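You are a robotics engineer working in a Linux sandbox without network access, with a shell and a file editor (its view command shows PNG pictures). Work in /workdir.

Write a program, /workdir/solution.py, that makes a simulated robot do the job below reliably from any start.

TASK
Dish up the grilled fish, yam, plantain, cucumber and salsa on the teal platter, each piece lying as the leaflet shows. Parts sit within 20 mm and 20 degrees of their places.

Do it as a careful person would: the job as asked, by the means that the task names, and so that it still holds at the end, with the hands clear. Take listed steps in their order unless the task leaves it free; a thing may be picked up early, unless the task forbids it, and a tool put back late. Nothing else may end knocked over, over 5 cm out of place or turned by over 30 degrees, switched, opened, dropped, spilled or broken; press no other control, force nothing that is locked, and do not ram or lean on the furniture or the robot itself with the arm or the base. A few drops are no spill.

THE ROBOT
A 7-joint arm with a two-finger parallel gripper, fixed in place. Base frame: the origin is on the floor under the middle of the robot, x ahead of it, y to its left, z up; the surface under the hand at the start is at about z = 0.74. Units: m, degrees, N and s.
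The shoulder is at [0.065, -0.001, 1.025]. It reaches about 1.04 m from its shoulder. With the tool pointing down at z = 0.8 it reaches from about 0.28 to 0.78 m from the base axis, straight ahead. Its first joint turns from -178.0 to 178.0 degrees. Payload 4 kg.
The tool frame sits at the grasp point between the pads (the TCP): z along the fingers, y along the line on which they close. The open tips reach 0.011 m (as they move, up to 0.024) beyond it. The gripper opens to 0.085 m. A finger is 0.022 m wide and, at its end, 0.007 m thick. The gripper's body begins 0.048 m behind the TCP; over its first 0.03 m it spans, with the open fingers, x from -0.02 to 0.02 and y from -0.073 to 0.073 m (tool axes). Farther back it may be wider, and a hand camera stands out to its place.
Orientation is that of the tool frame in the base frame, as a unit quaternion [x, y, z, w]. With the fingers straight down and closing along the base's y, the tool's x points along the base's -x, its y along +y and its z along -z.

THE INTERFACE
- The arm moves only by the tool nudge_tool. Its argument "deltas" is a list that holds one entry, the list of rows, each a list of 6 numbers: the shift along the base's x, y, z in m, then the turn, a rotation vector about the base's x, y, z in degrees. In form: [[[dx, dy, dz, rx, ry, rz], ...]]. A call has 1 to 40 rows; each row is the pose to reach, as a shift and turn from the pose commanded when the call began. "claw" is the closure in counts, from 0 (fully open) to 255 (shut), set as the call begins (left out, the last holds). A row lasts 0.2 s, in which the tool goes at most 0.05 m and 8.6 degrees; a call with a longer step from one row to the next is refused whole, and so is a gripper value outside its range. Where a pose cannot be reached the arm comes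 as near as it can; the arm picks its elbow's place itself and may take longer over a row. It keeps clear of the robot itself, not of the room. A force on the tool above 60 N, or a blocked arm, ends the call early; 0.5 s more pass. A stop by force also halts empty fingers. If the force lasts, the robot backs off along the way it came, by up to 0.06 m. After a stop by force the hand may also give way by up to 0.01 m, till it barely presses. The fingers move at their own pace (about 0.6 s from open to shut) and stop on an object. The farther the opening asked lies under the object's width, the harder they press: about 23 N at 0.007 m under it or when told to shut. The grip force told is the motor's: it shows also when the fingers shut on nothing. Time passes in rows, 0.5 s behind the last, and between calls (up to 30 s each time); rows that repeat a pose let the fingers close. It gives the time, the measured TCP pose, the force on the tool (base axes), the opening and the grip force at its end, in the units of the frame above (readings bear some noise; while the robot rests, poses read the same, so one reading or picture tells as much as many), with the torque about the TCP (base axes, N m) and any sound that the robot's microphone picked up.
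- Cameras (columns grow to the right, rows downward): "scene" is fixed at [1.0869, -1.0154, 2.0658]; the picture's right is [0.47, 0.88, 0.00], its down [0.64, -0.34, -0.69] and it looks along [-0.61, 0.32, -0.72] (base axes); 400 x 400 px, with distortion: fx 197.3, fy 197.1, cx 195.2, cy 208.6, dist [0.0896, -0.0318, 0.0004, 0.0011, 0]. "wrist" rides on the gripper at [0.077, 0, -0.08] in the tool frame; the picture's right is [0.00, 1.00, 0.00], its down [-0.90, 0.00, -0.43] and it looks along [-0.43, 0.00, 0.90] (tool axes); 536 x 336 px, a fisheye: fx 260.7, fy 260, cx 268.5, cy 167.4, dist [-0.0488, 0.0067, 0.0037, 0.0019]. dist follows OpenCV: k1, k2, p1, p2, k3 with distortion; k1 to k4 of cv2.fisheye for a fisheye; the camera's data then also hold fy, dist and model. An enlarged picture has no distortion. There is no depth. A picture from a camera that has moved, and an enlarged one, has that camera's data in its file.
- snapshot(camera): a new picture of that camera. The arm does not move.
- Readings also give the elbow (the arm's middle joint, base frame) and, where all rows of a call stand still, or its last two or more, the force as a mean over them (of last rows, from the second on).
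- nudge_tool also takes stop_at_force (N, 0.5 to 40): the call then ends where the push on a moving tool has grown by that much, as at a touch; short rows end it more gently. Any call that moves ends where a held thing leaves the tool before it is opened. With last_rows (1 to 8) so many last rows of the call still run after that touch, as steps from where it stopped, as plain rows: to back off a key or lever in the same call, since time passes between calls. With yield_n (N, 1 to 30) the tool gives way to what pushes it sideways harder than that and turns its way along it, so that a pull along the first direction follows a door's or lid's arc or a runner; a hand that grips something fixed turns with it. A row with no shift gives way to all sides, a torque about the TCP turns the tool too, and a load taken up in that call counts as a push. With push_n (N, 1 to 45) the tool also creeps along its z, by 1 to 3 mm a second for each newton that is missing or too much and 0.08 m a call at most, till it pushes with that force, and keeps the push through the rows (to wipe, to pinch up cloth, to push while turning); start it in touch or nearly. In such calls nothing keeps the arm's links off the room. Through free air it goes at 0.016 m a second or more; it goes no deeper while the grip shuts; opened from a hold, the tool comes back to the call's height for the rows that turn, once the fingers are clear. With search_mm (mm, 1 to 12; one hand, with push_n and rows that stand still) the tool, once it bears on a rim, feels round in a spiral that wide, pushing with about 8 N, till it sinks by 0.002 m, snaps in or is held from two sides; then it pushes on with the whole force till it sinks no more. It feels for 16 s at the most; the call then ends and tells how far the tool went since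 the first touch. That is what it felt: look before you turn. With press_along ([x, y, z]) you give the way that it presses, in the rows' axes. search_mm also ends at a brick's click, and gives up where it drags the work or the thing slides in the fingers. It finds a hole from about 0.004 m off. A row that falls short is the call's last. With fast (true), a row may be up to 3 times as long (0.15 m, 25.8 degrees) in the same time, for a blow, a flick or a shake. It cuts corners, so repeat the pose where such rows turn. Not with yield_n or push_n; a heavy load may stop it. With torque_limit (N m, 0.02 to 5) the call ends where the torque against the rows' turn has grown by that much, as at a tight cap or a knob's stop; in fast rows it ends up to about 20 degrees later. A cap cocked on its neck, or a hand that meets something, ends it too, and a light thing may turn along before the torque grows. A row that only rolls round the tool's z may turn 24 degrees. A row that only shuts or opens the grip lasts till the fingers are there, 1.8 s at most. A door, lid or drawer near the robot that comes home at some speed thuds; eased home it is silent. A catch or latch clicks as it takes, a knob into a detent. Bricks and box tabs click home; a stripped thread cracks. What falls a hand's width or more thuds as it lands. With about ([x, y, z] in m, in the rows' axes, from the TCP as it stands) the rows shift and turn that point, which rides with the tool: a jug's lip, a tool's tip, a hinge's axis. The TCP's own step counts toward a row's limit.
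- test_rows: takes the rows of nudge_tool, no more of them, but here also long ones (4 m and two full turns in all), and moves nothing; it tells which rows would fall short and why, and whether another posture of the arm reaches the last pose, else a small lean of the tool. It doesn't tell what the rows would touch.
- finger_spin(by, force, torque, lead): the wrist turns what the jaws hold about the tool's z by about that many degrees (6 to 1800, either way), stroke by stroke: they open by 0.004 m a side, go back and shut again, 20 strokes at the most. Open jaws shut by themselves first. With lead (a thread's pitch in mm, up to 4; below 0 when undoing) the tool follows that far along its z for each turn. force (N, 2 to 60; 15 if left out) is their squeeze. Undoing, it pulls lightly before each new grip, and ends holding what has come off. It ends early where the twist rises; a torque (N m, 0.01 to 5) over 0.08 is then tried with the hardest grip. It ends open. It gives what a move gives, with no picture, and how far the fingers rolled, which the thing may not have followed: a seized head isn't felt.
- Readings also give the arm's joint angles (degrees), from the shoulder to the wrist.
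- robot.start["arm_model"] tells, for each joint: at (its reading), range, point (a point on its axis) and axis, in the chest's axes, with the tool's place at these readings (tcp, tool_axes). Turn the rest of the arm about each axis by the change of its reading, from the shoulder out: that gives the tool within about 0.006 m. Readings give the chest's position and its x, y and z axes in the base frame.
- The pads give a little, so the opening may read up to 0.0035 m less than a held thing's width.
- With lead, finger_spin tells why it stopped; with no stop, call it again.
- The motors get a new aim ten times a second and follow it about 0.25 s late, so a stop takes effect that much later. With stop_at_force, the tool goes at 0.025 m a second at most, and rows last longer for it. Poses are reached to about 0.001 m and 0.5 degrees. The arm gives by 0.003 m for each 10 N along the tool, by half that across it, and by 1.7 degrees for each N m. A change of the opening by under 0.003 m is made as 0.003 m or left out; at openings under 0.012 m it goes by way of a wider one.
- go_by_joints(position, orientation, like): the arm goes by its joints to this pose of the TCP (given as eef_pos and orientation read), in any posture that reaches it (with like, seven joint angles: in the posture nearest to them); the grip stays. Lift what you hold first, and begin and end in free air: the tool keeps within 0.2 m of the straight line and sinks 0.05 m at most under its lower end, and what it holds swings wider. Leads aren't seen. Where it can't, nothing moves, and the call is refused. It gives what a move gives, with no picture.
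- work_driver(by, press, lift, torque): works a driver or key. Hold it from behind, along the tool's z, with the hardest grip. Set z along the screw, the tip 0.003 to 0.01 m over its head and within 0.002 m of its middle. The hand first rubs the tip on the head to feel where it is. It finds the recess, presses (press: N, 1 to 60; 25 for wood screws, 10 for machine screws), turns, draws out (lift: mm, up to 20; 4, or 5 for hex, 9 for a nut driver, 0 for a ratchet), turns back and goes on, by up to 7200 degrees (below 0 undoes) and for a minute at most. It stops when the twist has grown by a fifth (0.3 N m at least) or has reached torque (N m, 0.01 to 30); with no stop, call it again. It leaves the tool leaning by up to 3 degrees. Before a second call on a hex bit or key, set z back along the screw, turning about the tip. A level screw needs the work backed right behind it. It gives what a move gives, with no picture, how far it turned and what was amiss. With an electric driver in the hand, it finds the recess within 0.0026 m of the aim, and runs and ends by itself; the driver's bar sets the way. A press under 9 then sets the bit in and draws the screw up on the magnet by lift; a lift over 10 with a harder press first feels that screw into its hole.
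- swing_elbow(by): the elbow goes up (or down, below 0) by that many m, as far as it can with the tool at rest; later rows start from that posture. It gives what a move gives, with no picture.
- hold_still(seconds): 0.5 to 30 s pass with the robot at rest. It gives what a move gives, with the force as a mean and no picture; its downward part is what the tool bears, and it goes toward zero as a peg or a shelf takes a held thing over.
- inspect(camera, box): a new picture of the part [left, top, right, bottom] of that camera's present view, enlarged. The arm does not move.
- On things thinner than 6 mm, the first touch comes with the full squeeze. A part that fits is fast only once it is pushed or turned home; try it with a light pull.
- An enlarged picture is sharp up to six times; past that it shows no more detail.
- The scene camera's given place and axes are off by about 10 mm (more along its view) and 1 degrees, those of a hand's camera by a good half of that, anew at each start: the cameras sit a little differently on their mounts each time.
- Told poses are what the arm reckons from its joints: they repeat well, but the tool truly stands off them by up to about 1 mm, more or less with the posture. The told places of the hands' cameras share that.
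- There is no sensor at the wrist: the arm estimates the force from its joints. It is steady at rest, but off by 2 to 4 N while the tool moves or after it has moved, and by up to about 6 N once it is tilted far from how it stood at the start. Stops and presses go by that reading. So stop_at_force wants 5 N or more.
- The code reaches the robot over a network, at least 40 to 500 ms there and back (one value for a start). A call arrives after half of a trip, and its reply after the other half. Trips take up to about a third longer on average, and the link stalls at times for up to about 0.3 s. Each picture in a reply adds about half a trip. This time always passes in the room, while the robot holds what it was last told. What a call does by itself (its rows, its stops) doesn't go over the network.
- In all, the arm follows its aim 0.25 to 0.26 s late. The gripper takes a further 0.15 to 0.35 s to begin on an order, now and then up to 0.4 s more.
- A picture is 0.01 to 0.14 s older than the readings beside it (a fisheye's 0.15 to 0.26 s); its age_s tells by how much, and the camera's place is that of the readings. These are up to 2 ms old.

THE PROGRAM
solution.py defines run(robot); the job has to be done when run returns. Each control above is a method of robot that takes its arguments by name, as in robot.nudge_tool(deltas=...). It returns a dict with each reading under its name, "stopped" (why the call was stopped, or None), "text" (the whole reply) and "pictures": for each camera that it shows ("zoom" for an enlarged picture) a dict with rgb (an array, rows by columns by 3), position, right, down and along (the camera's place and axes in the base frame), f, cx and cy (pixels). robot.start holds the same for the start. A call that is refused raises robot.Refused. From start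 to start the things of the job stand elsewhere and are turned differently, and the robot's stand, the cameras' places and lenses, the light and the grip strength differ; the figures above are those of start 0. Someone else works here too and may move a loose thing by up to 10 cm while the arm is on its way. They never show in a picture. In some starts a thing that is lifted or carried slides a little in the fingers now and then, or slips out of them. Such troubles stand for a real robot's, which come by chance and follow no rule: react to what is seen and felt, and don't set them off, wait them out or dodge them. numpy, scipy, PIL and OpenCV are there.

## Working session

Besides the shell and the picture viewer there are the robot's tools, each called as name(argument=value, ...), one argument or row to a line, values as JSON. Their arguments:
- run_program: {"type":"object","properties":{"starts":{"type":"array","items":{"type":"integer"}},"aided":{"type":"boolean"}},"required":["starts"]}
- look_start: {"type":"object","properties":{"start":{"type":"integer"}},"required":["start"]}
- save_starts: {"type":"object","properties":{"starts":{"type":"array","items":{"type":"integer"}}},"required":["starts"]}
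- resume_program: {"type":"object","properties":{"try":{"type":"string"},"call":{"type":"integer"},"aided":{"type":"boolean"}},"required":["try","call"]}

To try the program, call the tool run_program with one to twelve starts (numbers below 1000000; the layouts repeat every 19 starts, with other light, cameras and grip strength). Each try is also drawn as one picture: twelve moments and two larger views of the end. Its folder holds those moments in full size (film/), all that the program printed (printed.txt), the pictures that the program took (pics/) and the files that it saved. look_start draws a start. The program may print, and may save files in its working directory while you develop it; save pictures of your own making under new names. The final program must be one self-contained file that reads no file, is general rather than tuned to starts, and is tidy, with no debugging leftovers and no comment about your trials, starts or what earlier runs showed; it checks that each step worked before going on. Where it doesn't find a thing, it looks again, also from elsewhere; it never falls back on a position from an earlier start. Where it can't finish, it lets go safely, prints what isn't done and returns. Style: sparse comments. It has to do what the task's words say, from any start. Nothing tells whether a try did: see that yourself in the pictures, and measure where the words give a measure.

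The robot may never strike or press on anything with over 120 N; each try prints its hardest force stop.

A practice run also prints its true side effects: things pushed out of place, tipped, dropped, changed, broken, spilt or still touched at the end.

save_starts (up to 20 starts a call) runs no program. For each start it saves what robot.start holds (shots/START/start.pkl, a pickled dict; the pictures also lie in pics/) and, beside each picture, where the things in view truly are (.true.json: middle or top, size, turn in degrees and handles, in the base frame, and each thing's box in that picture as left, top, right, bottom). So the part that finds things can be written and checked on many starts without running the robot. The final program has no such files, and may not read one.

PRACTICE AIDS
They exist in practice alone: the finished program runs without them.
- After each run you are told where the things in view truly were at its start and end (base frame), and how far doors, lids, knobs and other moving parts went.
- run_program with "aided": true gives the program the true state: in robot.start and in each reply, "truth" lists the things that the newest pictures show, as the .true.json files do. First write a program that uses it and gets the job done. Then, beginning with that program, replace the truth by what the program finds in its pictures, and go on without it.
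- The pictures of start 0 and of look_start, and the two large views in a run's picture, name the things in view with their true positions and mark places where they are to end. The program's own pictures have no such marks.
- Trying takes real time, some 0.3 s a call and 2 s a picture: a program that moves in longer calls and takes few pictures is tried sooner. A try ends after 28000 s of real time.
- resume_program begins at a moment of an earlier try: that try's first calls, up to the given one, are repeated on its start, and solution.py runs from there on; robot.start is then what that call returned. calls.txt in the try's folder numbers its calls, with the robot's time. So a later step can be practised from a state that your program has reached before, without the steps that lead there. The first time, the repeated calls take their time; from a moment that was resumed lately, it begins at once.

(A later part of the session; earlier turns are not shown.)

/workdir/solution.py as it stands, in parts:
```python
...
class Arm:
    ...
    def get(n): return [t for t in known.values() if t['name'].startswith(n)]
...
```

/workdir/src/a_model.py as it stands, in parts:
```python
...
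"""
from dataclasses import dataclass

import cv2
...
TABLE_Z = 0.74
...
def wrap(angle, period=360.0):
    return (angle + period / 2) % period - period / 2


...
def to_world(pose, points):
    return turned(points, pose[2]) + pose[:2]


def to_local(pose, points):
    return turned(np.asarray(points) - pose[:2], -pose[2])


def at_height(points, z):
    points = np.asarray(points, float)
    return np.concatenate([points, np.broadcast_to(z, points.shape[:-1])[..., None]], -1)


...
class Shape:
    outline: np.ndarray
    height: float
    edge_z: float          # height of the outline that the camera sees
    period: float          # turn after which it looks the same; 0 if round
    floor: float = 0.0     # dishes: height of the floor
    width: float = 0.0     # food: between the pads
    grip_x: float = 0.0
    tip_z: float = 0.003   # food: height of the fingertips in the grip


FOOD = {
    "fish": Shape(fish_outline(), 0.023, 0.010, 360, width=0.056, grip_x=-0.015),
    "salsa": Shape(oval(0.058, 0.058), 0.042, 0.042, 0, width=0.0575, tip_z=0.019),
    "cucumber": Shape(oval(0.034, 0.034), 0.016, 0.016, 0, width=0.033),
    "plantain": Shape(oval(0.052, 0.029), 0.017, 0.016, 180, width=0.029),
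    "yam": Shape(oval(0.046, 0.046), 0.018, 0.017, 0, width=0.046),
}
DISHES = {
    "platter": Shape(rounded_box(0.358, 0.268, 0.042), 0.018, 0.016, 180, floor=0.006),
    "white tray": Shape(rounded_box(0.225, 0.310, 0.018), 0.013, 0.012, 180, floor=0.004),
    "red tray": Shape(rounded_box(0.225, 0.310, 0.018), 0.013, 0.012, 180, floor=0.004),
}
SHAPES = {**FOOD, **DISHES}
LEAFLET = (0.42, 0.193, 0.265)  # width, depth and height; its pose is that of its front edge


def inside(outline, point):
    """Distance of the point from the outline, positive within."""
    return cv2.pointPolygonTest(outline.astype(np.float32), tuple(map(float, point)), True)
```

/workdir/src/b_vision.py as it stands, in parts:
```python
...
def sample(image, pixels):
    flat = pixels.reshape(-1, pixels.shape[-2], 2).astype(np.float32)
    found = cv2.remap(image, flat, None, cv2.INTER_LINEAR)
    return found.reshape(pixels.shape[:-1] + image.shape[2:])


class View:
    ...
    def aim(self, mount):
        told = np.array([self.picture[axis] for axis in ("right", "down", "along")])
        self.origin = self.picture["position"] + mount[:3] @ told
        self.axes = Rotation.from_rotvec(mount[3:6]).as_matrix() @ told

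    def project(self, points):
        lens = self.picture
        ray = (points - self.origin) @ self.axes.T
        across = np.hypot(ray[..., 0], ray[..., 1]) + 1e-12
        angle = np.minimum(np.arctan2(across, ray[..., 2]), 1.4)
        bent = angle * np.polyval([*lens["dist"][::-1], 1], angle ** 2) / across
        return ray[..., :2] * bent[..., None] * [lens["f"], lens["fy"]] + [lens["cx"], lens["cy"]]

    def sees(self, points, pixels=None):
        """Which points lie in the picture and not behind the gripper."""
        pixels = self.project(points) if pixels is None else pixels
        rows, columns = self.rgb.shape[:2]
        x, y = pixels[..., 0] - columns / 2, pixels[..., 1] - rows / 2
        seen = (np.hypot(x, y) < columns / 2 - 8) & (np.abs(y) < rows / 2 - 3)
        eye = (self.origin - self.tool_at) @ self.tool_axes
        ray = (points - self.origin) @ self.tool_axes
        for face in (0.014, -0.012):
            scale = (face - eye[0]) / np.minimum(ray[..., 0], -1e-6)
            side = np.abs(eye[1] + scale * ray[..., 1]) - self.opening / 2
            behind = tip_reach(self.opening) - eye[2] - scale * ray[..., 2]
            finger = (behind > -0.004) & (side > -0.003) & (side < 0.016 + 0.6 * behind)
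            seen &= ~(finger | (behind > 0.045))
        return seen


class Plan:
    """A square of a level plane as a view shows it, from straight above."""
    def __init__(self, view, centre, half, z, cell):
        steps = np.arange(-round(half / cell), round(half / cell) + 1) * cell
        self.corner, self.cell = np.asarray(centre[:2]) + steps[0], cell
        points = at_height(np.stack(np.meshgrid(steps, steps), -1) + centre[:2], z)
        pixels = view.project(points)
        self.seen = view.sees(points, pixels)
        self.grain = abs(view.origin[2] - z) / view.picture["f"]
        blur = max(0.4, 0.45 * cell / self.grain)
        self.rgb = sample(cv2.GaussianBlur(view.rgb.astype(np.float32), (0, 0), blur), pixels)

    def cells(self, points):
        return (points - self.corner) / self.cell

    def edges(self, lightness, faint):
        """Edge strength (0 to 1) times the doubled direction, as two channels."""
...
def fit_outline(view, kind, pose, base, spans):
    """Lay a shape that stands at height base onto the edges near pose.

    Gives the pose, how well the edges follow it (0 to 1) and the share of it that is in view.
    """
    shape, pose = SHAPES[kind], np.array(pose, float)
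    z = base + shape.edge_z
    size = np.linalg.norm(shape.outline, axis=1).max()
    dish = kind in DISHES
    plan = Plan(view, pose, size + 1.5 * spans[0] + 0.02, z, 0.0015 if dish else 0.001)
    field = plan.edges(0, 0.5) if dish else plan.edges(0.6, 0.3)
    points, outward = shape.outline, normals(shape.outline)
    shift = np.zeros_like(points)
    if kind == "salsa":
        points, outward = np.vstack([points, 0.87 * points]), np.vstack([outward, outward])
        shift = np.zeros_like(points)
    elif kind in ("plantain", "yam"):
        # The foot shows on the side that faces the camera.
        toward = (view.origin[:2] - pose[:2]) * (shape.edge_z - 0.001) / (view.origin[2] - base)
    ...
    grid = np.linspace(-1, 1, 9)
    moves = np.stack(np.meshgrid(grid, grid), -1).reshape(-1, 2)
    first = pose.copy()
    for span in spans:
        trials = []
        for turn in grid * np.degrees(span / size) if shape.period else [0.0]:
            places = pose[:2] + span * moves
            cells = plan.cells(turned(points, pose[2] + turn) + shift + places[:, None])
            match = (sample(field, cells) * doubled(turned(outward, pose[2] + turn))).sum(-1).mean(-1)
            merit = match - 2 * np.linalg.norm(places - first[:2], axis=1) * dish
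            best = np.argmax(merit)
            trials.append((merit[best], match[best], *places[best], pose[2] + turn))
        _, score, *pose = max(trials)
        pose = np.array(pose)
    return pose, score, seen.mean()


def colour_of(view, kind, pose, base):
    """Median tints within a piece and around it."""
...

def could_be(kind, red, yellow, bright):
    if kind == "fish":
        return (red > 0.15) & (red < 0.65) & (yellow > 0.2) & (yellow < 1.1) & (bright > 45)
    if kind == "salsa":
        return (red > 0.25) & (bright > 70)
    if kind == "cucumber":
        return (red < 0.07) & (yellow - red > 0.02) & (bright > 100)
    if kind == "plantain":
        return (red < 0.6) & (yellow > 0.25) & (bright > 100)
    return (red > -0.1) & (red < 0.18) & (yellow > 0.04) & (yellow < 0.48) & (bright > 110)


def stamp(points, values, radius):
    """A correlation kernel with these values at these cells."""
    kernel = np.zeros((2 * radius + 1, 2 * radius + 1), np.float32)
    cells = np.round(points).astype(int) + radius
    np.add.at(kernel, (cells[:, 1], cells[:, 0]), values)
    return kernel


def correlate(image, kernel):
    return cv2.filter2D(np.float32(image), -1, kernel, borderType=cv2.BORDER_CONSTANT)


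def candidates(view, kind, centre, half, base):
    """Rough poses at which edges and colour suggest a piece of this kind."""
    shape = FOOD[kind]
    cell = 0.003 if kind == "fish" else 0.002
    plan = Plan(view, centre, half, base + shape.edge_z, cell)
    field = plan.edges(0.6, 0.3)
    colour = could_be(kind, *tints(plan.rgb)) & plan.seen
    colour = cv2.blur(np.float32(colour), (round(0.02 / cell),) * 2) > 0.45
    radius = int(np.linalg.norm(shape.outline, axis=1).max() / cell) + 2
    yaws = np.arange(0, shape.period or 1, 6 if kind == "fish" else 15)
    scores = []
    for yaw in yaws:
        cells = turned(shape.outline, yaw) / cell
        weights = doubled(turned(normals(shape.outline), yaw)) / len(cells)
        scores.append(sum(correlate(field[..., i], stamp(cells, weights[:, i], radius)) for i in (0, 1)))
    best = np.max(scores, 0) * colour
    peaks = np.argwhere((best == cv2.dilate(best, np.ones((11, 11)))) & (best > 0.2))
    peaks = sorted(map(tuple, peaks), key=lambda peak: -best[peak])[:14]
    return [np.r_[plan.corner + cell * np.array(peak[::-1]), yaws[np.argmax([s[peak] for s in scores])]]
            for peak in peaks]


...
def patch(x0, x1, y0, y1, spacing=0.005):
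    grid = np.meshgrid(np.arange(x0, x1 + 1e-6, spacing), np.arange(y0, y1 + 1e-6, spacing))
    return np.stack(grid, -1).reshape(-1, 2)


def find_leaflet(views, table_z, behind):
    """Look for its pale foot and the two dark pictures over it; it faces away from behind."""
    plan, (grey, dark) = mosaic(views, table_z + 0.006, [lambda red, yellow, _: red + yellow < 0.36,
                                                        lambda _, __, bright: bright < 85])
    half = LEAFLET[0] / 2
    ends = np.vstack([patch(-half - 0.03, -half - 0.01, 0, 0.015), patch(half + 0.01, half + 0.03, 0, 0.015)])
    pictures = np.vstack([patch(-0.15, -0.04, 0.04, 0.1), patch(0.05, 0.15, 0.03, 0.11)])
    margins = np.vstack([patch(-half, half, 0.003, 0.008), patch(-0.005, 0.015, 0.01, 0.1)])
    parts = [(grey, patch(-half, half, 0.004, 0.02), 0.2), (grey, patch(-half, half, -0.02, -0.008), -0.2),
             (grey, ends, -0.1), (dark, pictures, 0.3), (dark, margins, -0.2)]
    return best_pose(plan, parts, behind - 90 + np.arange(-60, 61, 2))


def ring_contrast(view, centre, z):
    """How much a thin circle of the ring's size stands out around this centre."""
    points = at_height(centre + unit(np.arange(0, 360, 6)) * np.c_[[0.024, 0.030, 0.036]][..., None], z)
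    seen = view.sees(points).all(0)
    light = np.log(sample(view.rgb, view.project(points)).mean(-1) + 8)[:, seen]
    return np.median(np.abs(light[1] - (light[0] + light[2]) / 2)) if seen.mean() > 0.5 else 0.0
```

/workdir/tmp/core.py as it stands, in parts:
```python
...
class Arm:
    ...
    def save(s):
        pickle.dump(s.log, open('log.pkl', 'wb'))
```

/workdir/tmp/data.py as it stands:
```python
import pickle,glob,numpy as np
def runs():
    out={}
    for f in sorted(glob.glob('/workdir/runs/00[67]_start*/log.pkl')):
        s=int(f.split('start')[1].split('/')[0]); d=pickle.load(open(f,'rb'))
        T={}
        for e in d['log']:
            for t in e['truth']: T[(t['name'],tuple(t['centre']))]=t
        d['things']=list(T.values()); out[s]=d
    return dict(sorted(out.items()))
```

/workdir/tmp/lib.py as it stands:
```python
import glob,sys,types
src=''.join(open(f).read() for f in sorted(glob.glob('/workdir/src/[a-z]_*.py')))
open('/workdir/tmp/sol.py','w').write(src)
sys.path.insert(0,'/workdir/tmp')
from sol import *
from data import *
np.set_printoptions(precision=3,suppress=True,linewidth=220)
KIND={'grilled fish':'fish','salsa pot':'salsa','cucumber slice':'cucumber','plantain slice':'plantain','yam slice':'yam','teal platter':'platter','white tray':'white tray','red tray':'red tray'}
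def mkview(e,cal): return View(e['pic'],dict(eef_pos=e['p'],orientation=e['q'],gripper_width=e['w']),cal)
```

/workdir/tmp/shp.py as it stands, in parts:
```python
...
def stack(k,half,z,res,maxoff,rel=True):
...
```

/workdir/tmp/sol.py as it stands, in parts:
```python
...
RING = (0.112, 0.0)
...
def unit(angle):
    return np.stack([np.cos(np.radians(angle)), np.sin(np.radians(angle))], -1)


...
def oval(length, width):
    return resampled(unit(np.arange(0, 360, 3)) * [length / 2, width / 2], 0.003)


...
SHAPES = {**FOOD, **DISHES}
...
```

View /workdir/tmp/l.png

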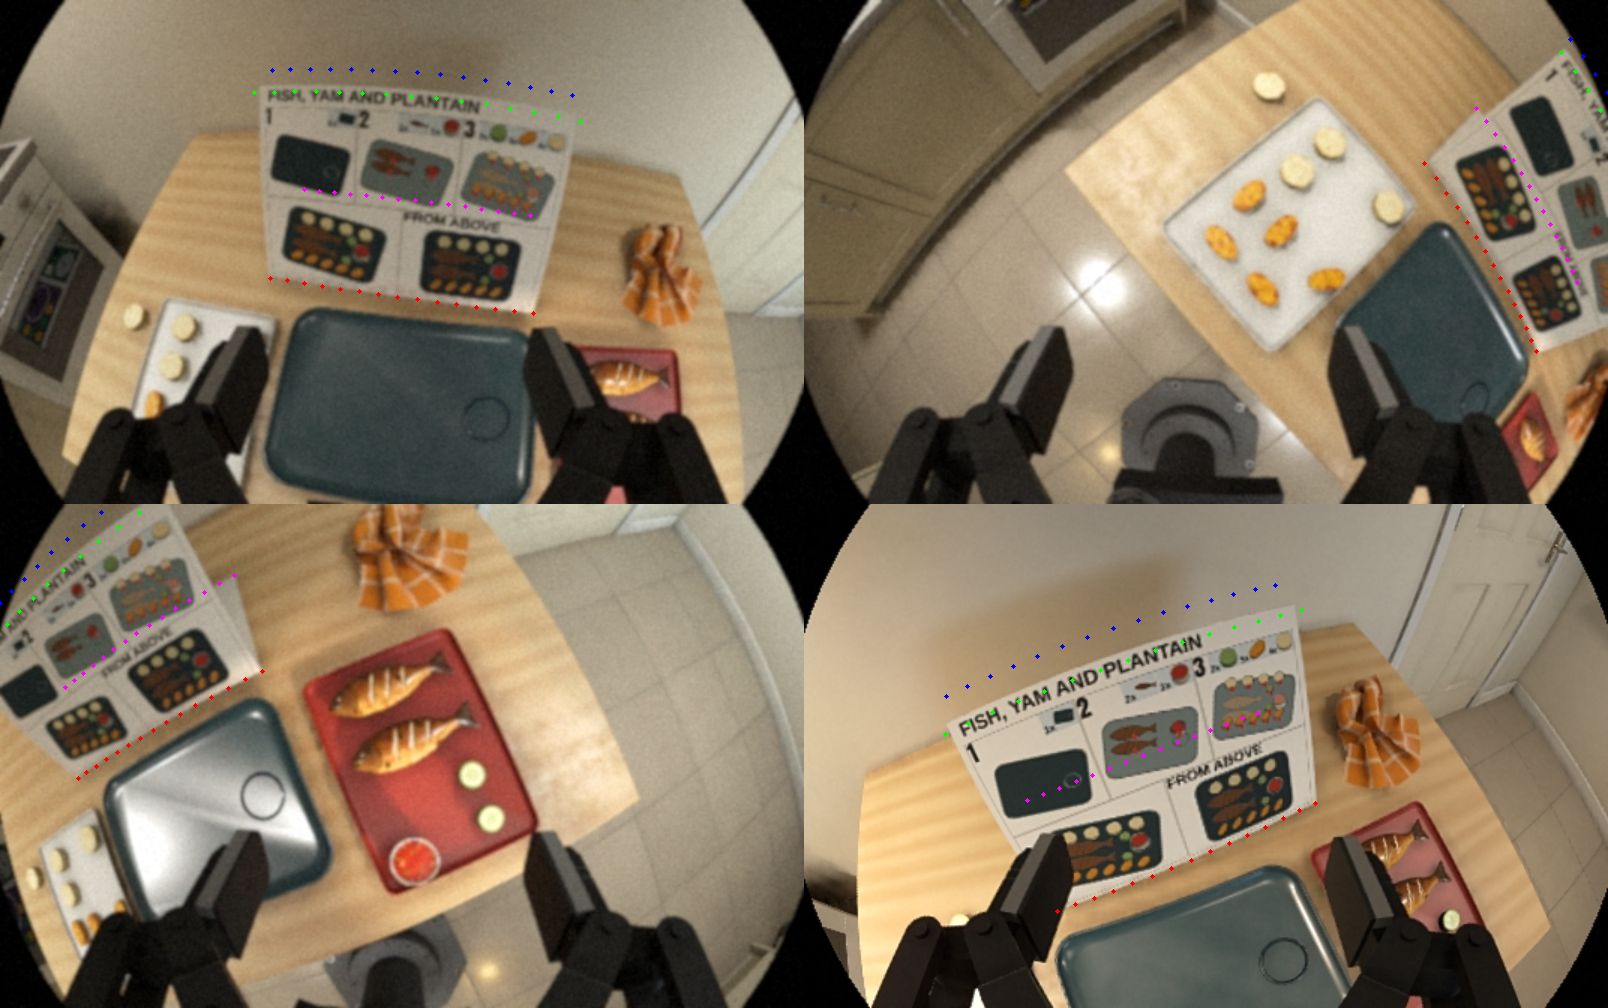

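```bash
cd /workdir; python - <<'E'
import re
s=open('src/a_model.py').read()
s=s.replace("from dataclasses import dataclass\n","from dataclasses import dataclass, field, replace\n")
s=s.replace("""LEAFLET = (0.42, 0.193, 0.265)  # width, depth and height; its pose is that of its front edge
""","""
# The leaflet stands on its front edge, which gives its pose, and leans back toward +y.
LEAFLET_HALF, LEAFLET_DEPTH, LEAFLET_HEIGHT, LEAFLET_SLOPE = 0.21, 0.193, 0.265, 1.8
""")
s=s.replace("""    width: float = 0.0     # food: between the pads
""","""    least: float = 0.0     # food: the edge score that it takes to believe in a new piece
    width: float = 0.0     # food: between the pads
""")
s=s.replace("360, width=0.056","360, least=0.55, width=0.056").replace("0.042, 0, width","0.042, 0, least=0.48, width").replace("0.016, 0, width","0.016, 0, least=0.55, width").replace("180, width","180, least=0.55, width").replace("0.017, 0, width","0.017, 0, least=0.48, width")
open('src/a_model.py','w').write(s)
s=open('src/b_vision.py').read()
s=s.replace("half = LEAFLET[0] / 2","half = LEAFLET_HALF").replace("    field = plan.edges(0, 0.5)","    edges = plan.edges(0, 0.5)").replace("sample(field, cells)","sample(edges, cells)").replace("    field = plan.edges(0.6, 0.3)\n    colour","    edges = plan.edges(0.6, 0.3)\n    colour").replace("correlate(field[...","correlate(edges[...")
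open('src/b_vision.py','w').write(s)
E
cat > src/c_table.py <<'E'

# ---------------------------------------------------------------- what is known of the table

@dataclass(eq=False)
class Piece:
    kind: str
    pose: np.ndarray
    grain: float = np.inf  # size of a pixel in the view that gave the pose
    sightings: list = field(default_factory=list)

    def covers(self, point, margin):
        return inside(FOOD[self.kind].outline, to_local(self.pose, point[:2])) > -margin


class Table:
    def __init__(self):
        self.z = TABLE_Z
        self.mount = np.zeros(6)
        self.dishes = {}
        self.leaflet = None
        self.pieces = []

    def base(self, point):
        """Height of what a piece at this point lies on."""
        return self.z + max([0] + [DISHES[kind].floor for kind, pose in self.dishes.items()
                                   if inside(DISHES[kind].outline, to_local(pose, point[:2])) > 0])

    def in_sight(self, view, kind, pose):
        z = self.base(pose) + FOOD[kind].edge_z
        ray = np.linspace(view.origin, (*pose[:2], z), 40)
        if np.linalg.norm(pose[:2] - view.origin[:2]) > 1.1 * (view.origin[2] - z):
            return False
        if self.leaflet is not None:
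            x, y = to_local(self.leaflet, ray[:, :2]).T
            top = self.z + np.minimum(LEAFLET_SLOPE * (y + 0.01), LEAFLET_HEIGHT + 0.01)
            if np.any((np.abs(x) < LEAFLET_HALF + 0.015) & (y < LEAFLET_DEPTH) & (ray[:, 2] < top)):
                return False
        return view.sees(at_height(to_world(pose, FOOD[kind].outline), z)).mean() > 0.85

    def detect(self, view):
        """The pieces that this view shows. Those already known need less evidence."""
        found = []
        for kind, shape in FOOD.items():
            new = candidates(view, kind, view.origin, 1.3 * (view.origin[2] - self.z), self.z + 0.004)
            known = [piece.pose for piece in self.pieces if piece.kind == kind]
            for seed, credit in [(pose, 0) for pose in new] + [(pose, 0.12) for pose in known]:
                if not self.in_sight(view, kind, seed):
                    continue
                base = self.base(seed)
                pose, score, _ = fit_outline(view, kind, seed, base, (0.008, 0.003, 0.001))
                if score + credit > shape.least and could_be(kind, *colour_of(view, kind, pose, base)[0]):
                    found.append((score - shape.least, Piece(kind, pose, view.grain(base))))
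        kept = []
        for _, piece in sorted(found, key=lambda item: -item[0]):
            if not any(piece.covers(other.pose, 0.006) or other.covers(piece.pose, 0.006) for other in kept):
                kept.append(piece)
        return kept

    def update(self, view):
        """Bring the pieces in line with a view; gives those that it shows."""
        shown = []
        for seen in self.detect(view):
            same = [piece for piece in self.pieces if piece.kind == seen.kind and piece not in shown
                    and np.linalg.norm(piece.pose[:2] - seen.pose[:2]) < 0.024]
            piece = same[0] if same else seen
            if seen.grain < 1.3 * piece.grain or np.linalg.norm(piece.pose[:2] - seen.pose[:2]) > 0.004:
                piece.pose, piece.grain = seen.pose, seen.grain
            z = self.base(seen.pose) + FOOD[seen.kind].edge_z
            piece.sightings.append((view, view.project(at_height(seen.pose[:2], z))))
            shown.append(piece)
        self.pieces = shown + [piece for piece in self.pieces if piece not in shown
                               and not self.in_sight(view, piece.kind, piece.pose)
                               and not any(other.covers(piece.pose, 0.003) for other in shown)]
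        return shown

    def calibrate(self):
        """Find the camera's mount and the table's height at which all sightings of each piece agree."""
        marks = [piece for piece in self.pieces if len(piece.sightings) > 1]
        views = list({id(view): view for piece in marks for view, _ in piece.sightings}.values())
        heights = np.array([self.base(piece.pose) - self.z + FOOD[piece.kind].edge_z for piece in marks])
        scale = np.array([0.005, 0.005, 0.01, 0.01, 0.01, 0.01, 0.001])

        def misfit(values):
            for view in views:
                view.aim(values[:6] * scale[:6])
            points = at_height(values[7:].reshape(-1, 2) / 1000, TABLE_Z + values[6] * scale[6] + heights)
            errors = [view.project(point) - pixel for point, piece in zip(points, marks)
                      for view, pixel in piece.sightings]
            return np.r_[0.5 * values[:7], np.ravel(errors)]

        guess = np.r_[np.r_[self.mount, self.z - TABLE_Z] / scale, 1000 * np.ravel([p.pose[:2] for p in marks])]
        values = least_squares(misfit, guess, loss="soft_l1", f_scale=0.7, max_nfev=25).x
        misfit(values)
        self.mount, self.z = values[:6] * scale[:6], TABLE_Z + values[6] * scale[6]
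        for piece, place in zip(marks, values[7:].reshape(-1, 2)):
            piece.pose[:2] = place / 1000
E
python - <<'E'
s=open('/workdir/src/b_vision.py').read()
s=s.replace('''    def project(self, points):''','''    def grain(self, z):
        """Size of a pixel at this height under the camera."""
        return abs(self.origin[2] - z) / self.picture["f"]

    def project(self, points):''').replace('''self.grain = abs(view.origin[2] - z) / view.picture["f"]''','self.grain = view.grain(z)')
open('/workdir/src/b_vision.py','w').write(s)
E
cd tmp; cat > w1.py <<'E'
from lib import *; import time
from multiprocessing import Pool
cv2.setNumThreads(1)
D=runs(); cals=pickle.load(open('cals.pkl','rb'))
def tp(t): return np.r_[t['centre'][:2],t['yaw']]
def go(s):
    d=D[s]; t0=time.time(); out='%2d'%s; T=Table(); T.mount=cals[s][:6]
    for t in d['things']:
        if KIND.get(t['name']) in DISHES: T.dishes[KIND[t['name']]]=tp(t)
        if 'leaf' in t['name']: T.leaflet=np.r_[to_world(tp(t),[0,-.0965]),t['yaw']]
    truth=[(KIND[t['name']],tp(t)) for t in d['things'] if KIND.get(t['name']) in FOOD]
    rows=[]
    for i,e in enumerate(d['log']):
        if e['tag'] in ('leafz',): continue
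        v=mkview(e,T.mount); hit=set()
        for p in T.detect(v):
            ds=[np.linalg.norm(p.pose[:2]-q[:2])+(k!=p.kind) for k,q in truth]; j=int(np.argmin(ds)); per=FOOD[p.kind].period
            da=wrap(p.pose[2]-truth[j][1][2],per) if per else 0
            ok=ds[j]<.012 and abs(da)<20; base=T.base(p.pose)
            sc=fit_outline(v,p.kind,p.pose,base,(.0005,))[1]; w,a=colour_of(v,p.kind,p.pose,base)
            rows.append(dict(s=s,i=i,k=p.kind,p=p.pose,sc=sc,w=w,a=a,ok=ok,d=ds[j],da=da,st='ok' if ok else 'false'))
            if ok: hit.add(j)
        for j,(k,q) in enumerate(truth):
            if j not in hit and T.in_sight(v,k,q):
                base=T.base(q); p,sc,_=fit_outline(v,k,q,base,(.003,.001)); w,a=colour_of(v,k,p,base)
                rows.append(dict(s=s,i=i,k=k,p=p,sc=sc,w=w,a=a,ok=False,d=0,da=0,st='miss'))
    return rows
if __name__=='__main__':
    with Pool(2) as P: rows=sum(P.map(go,list(D)),[])
    pickle.dump(rows,open('rows.pkl','wb'))
    for k in FOOD:
        R=[r for r in rows if r['k']==k]; G=[r for r in R if r['ok']]
        print(k,len(G),'score',np.percentile([r['sc'] for r in G],[0,2,10,50]),'err',np.percentile([r['d']*1e3 for r in G],[50,90,100]),'ang',np.percentile([abs(r['da']) for r in G],[50,90,100]))
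        for r in R:
            if not r['ok']: print('   ',r['st'],r['s'],r['i'],'%.2f'%r['sc'],r['w'],r['a'],'%.3f %.0f'%(r['d'],r['da']))
E
time python w1.py | head -150
```

```text
fish 184 score [0.555 0.586 0.625 0.724] err [1.086 2.244 5.154] ang [0.196 0.603 1.402]
salsa 73 score [0.548 0.574 0.61  0.703] err [1.354 3.617 5.577] ang [0. 0. 0.]
    miss 10 5 0.60 [  0.189   0.087 253.   ] [  0.464   0.122 196.   ] 0.000 0
cucumber 180 score [0.602 0.719 0.814 0.919] err [0.78  1.712 3.974] ang [0. 0. 0.]
    miss 4 5 0.74 [  0.      0.011 255.   ] [  0.206   0.058 253.   ] 0.000 0
    false 8 10 0.59 [  0.012   0.077 255.   ] [  0.033   0.031 240.5  ] 0.764 0
plantain 434 score [0.602 0.646 0.736 0.822] err [0.795 1.713 8.739] ang [1.102 2.347 9.366]
    miss 0 1 0.69 [  0.051   0.173 255.   ] [  0.048   0.067 232.5  ] 0.000 0
    miss 5 1 0.70 [  0.107   0.215 253.   ] [  0.045   0.083 210.5  ] 0.000 0
    miss 5 10 0.76 [  0.113   0.215 252.   ] [  0.039   0.069 228.   ] 0.000 0
    miss 7 1 0.75 [  0.047   0.227 254.   ] [  0.047   0.078 252.5  ] 0.000 0
    miss 8 1 0.69 [  0.019   0.13  254.5  ] [  0.038   0.035 235.5  ] 0.000 0
    miss 8 10 0.78 [  0.063   0.156 255.   ] [  0.033   0.031 241.   ] 0.000 0
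    miss 9 1 0.71 [  0.006   0.103 242.5  ] [ -0.02    0.018 245.5  ] 0.000 0
    miss 9 1 0.53 [  0.02    0.133 241.   ] [  0.004   0.038 215.5  ] 0.000 0
    miss 9 10 0.76 [  0.057   0.195 228.5  ] [  0.      0.038 210.   ] 0.000 0
    false 12 12 0.57 [  0.24    0.718 176.   ] [ -0.056   0.028 168.   ] 0.010 -25
    miss 12 12 0.54 [  0.217   0.75  176.5  ] [-0.028  0.108 76.5  ] 0.000 0
    miss 18 1 0.60 [  0.      0.102 255.   ] [  0.002   0.057 254.   ] 0.000 0
yam 438 score [0.483 0.554 0.594 0.695] err [0.964 1.988 4.165] ang [0. 0. 0.]
real	3m10.638s
user	5m45.321s
sys	0m5.606s
```

```bash
cd /workdir/tmp; python - <<'E'
s=open('/workdir/src/b_vision.py').read()
old=s[s.index("def could_be"):s.index("def stamp")]
new='''def could_be(kind, red, yellow, bright):
    glare = bright > 222
    if kind == "fish":
        return (red > 0.15 - 0.1 * glare) & (red < 0.65) & (yellow > 0.2 - 0.12 * glare) & (bright > 45)
    if kind == "salsa":
        return (red > 0.25 - 0.15 * glare) & (bright > 70)
    if kind == "cucumber":
        return (red < 0.07) & (yellow - red > 0.02 - 0.04 * glare) & (bright > 100)
    if kind == "plantain":
        return (red < 0.6) & (yellow > 0.25 - 0.19 * glare) & (bright > 100)
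    return (red > -0.1) & (red < 0.18) & (yellow > 0.04 - 0.05 * glare) & (yellow < 0.48) & (bright > 110)


'''
open('/workdir/src/b_vision.py','w').write(s.replace(old,new))
E
cat > show.py <<'E'
from lib import *
from PIL import Image
D=runs(); cals=pickle.load(open('cals.pkl','rb')); rows=pickle.load(open('rows.pkl','rb'))
def tile(r):
    v=mkview(D[r['s']]['log'][r['i']],cals[r['s']]); sh=SHAPES[r['k']]; half=.11 if r['k']=='fish' else .05
    P=Plan(v,r['p'],half,.744+sh.edge_z,half/75); im=P.rgb.astype(np.uint8).copy()
    for q in P.cells(to_world(r['p'],sh.outline))[::2]: cv2.circle(im,(int(round(q[0])),int(round(q[1]))),1,(0,0,255))
    cv2.putText(im,'%s %d.%d %.2f'%(r['st'],r['s'],r['i'],r['sc']),(0,10),0,.4,(255,0,255)); return im
R=[r for r in rows if not r['ok']]+sorted([r for r in rows if r['ok']],key=lambda r:-r['d'])[:16]
R=R[:len(R)//8*8]
Image.fromarray(np.vstack([np.hstack([tile(r) for r in R[i:i+8]]) for i in range(0,len(R),8)])).save('l.png')
E
python show.py
```

```text
(no output)
```

View /workdir/tmp/l.png

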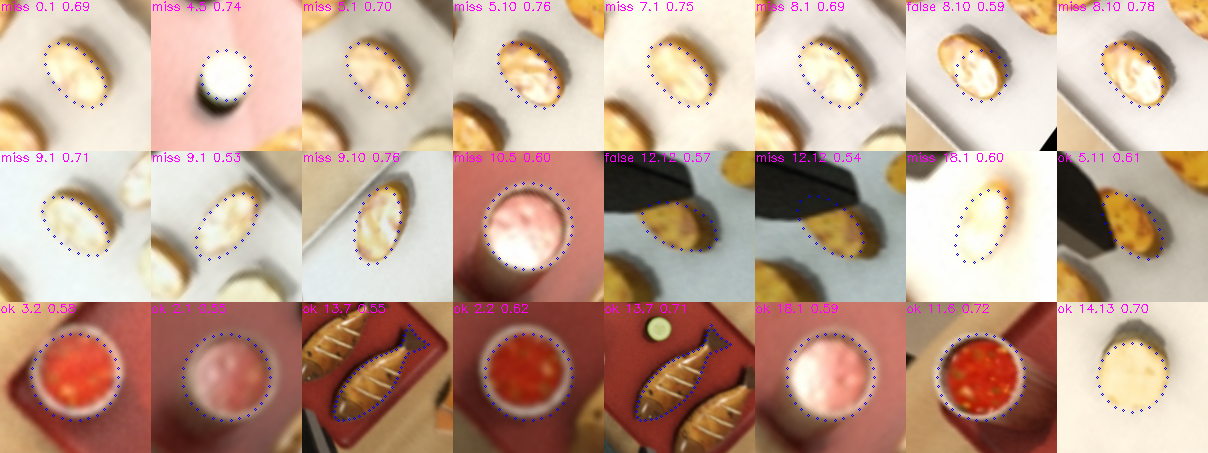

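```bash
cd /workdir/tmp; cat > m.py <<'E'
from lib import *
from PIL import Image
D=runs(); cals=pickle.load(open('cals.pkl','rb')); ims=[]
for s,i in ((12,12),(5,11),(3,10),(8,10)):
    v=mkview(D[s]['log'][i],cals[s]); print(cals[s]*1000)
    g=np.arange(-.45,.45,.0005); P=at_height(np.stack(np.meshgrid(g,g),-1)+v.origin[:2],.76); px=v.project(P); ok=v.sees(P,px)
    m=np.zeros(v.rgb.shape[:2],np.uint8); q=px[~ok].round().astype(int); q=q[(q[:,0]>=0)&(q[:,0]<536)&(q[:,1]>=0)&(q[:,1]<336)]; m[q[:,1],q[:,0]]=1
    im=v.rgb.copy(); im[...,2]=np.where(m,np.minimum(im[...,2].astype(int)+90,255),im[...,2]); ims.append(cv2.resize(im,None,fx=1.4,fy=1.4))
Image.fromarray(np.vstack([np.hstack(ims[:2]),np.hstack(ims[2:])])).save('l.png')
# radial edge profile of the pot
rows=[r for r in pickle.load(open('rows.pkl','rb')) if r['k']=='salsa' and r['ok'] and r['i']==7]
tiles=[]
for r in rows[:16]:
    v=mkview(D[r['s']]['log'][7],cals[r['s']]); t=[t for t in D[r['s']]['things'] if 'salsa' in t['name']][0]
    P=Plan(v,np.array(t['centre']),.045,.786,.0005); im=P.rgb.astype(np.uint8).copy()
    for q in P.cells(to_world(np.r_[t['centre'][:2],0],oval(.058,.058)))[::2]: cv2.circle(im,(int(round(q[0])),int(round(q[1]))),1,(0,0,255))
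    tiles.append(im)
Image.fromarray(np.vstack([np.hstack(tiles[:8]),np.hstack(tiles[8:16])])).save('z.png')
E
python m.py
```

```text
[-2.723 -1.129 -0.987  5.841  1.761  4.454  0.     0.   ]
[-1.528  0.216  5.556  7.749  0.261 -9.339  0.     0.   ]
[ 3.023 -0.116 -3.79  -7.635  3.444 -1.524  0.     0.   ]
[-7.44  -3.319  4.034 -6.932 -7.524 -0.501  0.     0.   ]
```

View /workdir/tmp/l.png

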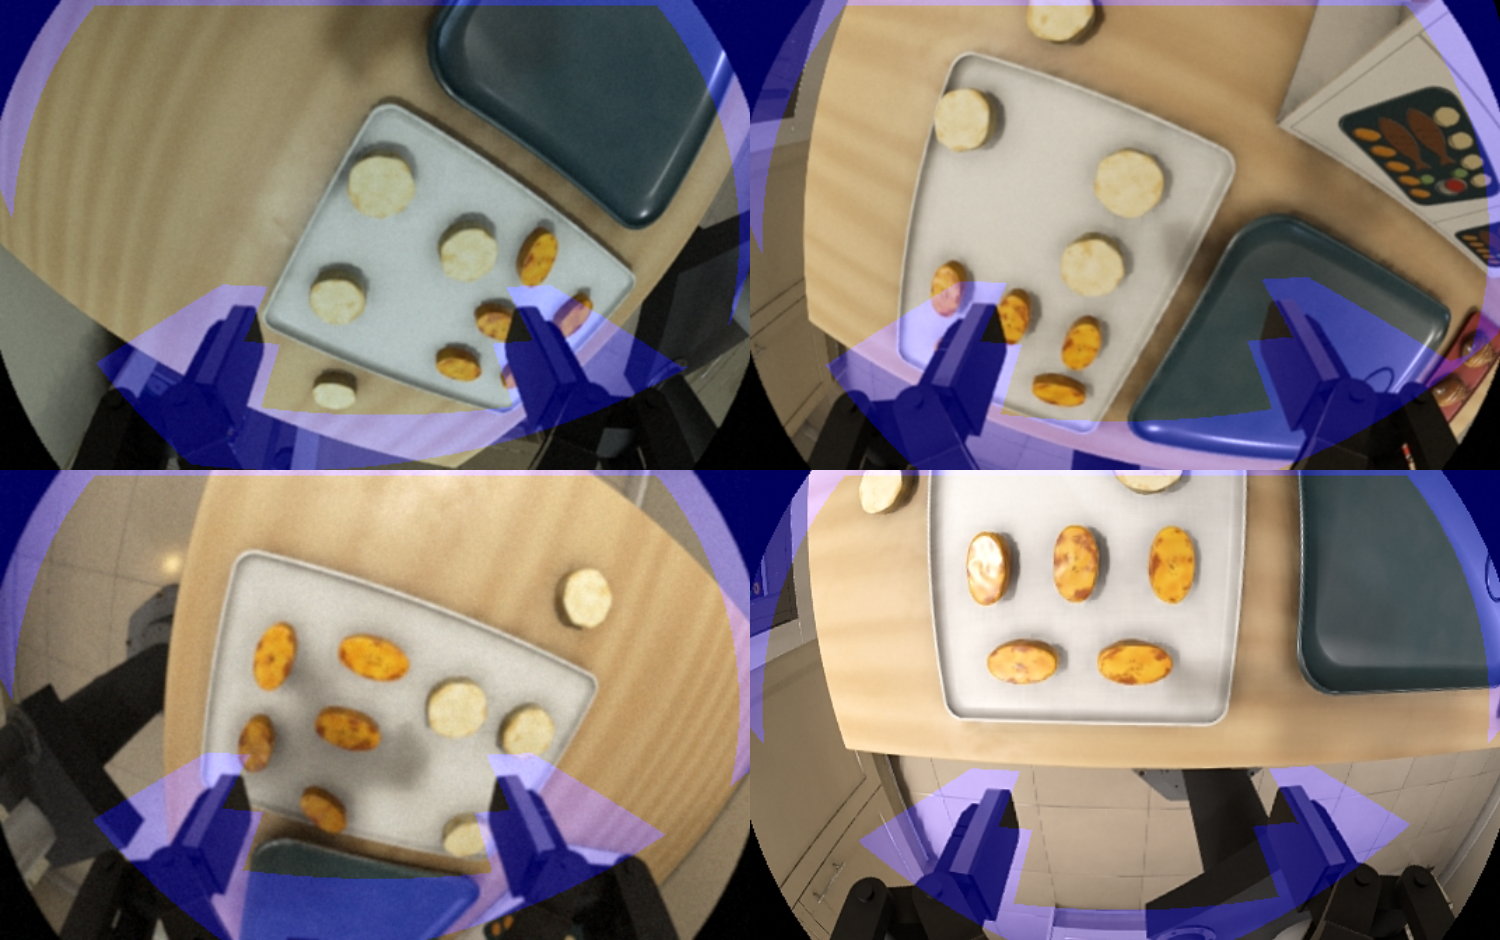

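View /workdir/tmp/z.png

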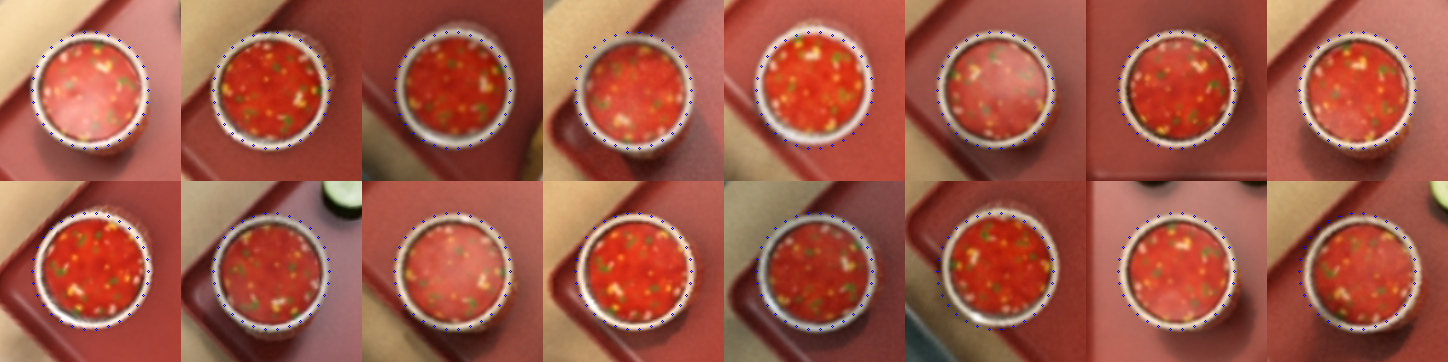

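```bash
cd /workdir/tmp; python - <<'E'
s=open('/workdir/src/b_vision.py').read()
s=s.replace("for face in (0.014, -0.012):","for face in (0.013, 0.007, 0.0, -0.006, -0.012):").replace("(side > -0.003) & (side < 0.016 + 0.6 * behind)","(side > -0.003) & (side < 0.013 + 0.4 * behind)").replace("behind > -0.004","behind > -0.003")
old=s[s.index("def ring_contrast"):]
new='''def fit_circle(view, centre, radius, z, span):
    """The centre, near this one, around which a thin bright or dark circle stands out most, and how much."""
    centres = centre[:2] + patch(-span, span, -span, span, 0.0005)
    circles = unit(np.arange(0, 360, 6)) * (radius + np.array([-0.004, 0, 0.004]))[:, None, None]
    seen = view.sees(at_height(centre[:2] + circles, z)).all(0)
    if seen.mean() < 0.4:
        return centre[:2], 0.0
    points = at_height(centres[:, None, None] + circles[:, seen], z)
    inner, middle, outer = np.log(sample(np.float32(view.rgb[..., 1]), view.project(points)) + 8).swapaxes(0, 1)
    ridge = np.minimum(middle - inner, middle - outer)
    furrow = np.minimum(inner - middle, outer - middle)
    contrast = np.maximum(np.tanh(3 * ridge).mean(-1), np.tanh(3 * furrow).mean(-1))
    return centres[np.argmax(contrast)], contrast.max()
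'''
open('/workdir/src/b_vision.py','w').write(s.replace(old,new))
E
cat > m.py <<'E'
from lib import *
D=runs(); cals=pickle.load(open('cals.pkl','rb'))
rows=[r for r in pickle.load(open('rows.pkl','rb')) if r['k']=='salsa' and r['ok']]
for rad,z in ((.0268,.786),(.0273,.786),(.0273,.785),(.0273,.784),(.0278,.786)):
    E=[]
    for r in rows:
        v=mkview(D[r['s']]['log'][r['i']],cals[r['s']]); t=[t for t in D[r['s']]['things'] if 'salsa' in t['name']][0]
        c,sc=fit_circle(v,r['p'],rad,z,.005); u=np.array(t['centre'][:2])-v.origin[:2]; u/=np.linalg.norm(u)
        E.append((v.origin[2]<1.05,np.linalg.norm(c-t['centre'][:2])*1e3,r['d']*1e3,sc,(c-t['centre'][:2])@u*1e3))
    E=np.array(E)
    for lo in (0,1): e=E[E[:,0]==lo]; print(rad,z,lo,len(e),np.percentile(e[:,1],[50,90,100]),np.percentile(e[:,2],[50,90,100]),np.percentile(e[:,3],[0,10,50]),e[:,4].mean())
for rad in (.029,.030,.031):
  E=[]
  for s,d in D.items():
    t=[t for t in d['things'] if 'teal' in t['name']][0]; tp=np.r_[t['centre'][:2],t['yaw']]
    for i in (0,1,2,5,6,7,8):
        v=mkview(d['log'][i],cals[s]); c,sc=fit_circle(v,to_world(tp,RING),rad,.748,.006); c2,sc2=fit_circle(v,to_world(tp,[-.112,0]),rad,.748,.006)
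        if sc: E.append((i,*(to_local(tp,c)*1e3),sc,sc2))
  E=np.array(E)
  for i in (1,5,6,7): e=E[E[:,0]==i]; print(rad,i,len(e),np.median(e[:,1:3],0),e[:,1:3].std(0),np.percentile(e[:,3],[0,10,50]),e[:,4].max())
E
python m.py
```

```text
0.0268 0.786 0 31 [1.041 1.709 3.089] [1.153 4.193 5.577] [0.14  0.355 0.752] -0.0670989810528323
0.0268 0.786 1 42 [1.375 2.867 4.701] [1.77  3.345 4.193] [0.263 0.536 0.895] -1.182030074834528
0.0273 0.786 0 31 [0.961 1.639 2.487] [1.153 4.193 5.577] [0.223 0.425 0.85 ] -0.08644202778174051
0.0273 0.786 1 42 [1.345 2.848 4.545] [1.77  3.345 4.193] [0.418 0.695 0.94 ] -1.1039865861334521
0.0273 0.785 0 31 [1.123 2.054 3.084] [1.153 4.193 5.577] [0.176 0.411 0.843] 0.28530395811979425
0.0273 0.785 1 42 [1.014 2.342 3.786] [1.77  3.345 4.193] [0.386 0.66  0.937] -0.5219218205048123
0.0273 0.784 0 31 [1.224 2.531 3.72 ] [1.153 4.193 5.577] [0.12  0.398 0.841] 0.5980345027779916
0.0273 0.784 1 42 [0.984 2.173 3.243] [1.77  3.345 4.193] [0.346 0.621 0.926] 0.11278113954878896
0.0278 0.786 0 31 [1.024 1.538 2.487] [1.153 4.193 5.577] [0.226 0.49  0.858] -0.060302546216952566
0.0278 0.786 1 42 [1.376 2.861 4.701] [1.77  3.345 4.193] [0.506 0.746 0.946] -1.1929536626815007
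0.029 1 18 [111.799   0.707] [1.312 0.885] [0.195 0.268 0.323] 0.006942467298358679
0.029 5 18 [111.522   0.737] [0.651 0.85 ] [0.26  0.341 0.433] 0.00046398508129641414
0.029 6 10 [116.186   2.858] [1.325 1.373] [0.138 0.145 0.199] 0.0
0.029 7 13 [114.475  -0.074] [1.898 1.544] [0.042 0.057 0.238] 0.0
0.03 1 18 [110.598   0.589] [0.632 0.893] [0.272 0.404 0.53 ] 0.003547391388565302
0.03 5 18 [110.771   0.867] [0.667 0.89 ] [0.591 0.602 0.733] 0.004596973303705454
0.03 6 10 [115.017   1.953] [1.301 0.99 ] [0.396 0.465 0.565] 0.0
0.03 7 13 [114.475   0.   ] [1.673 1.801] [0.302 0.381 0.702] 0.0
0.031 1 18 [110.239   0.384] [0.608 0.921] [0.3   0.304 0.579] 0.0035137832164764404
0.031 5 18 [110.881   0.902] [0.638 0.787] [0.548 0.589 0.72 ] 0.0024851683992892504
0.031 6 11 [115.122   1.8  ] [1.238 1.271] [0.393 0.529 0.674] 0.0
0.031 7 13 [114.791   0.   ] [1.55 1.71] [0.397 0.561 0.829] 0.0
```

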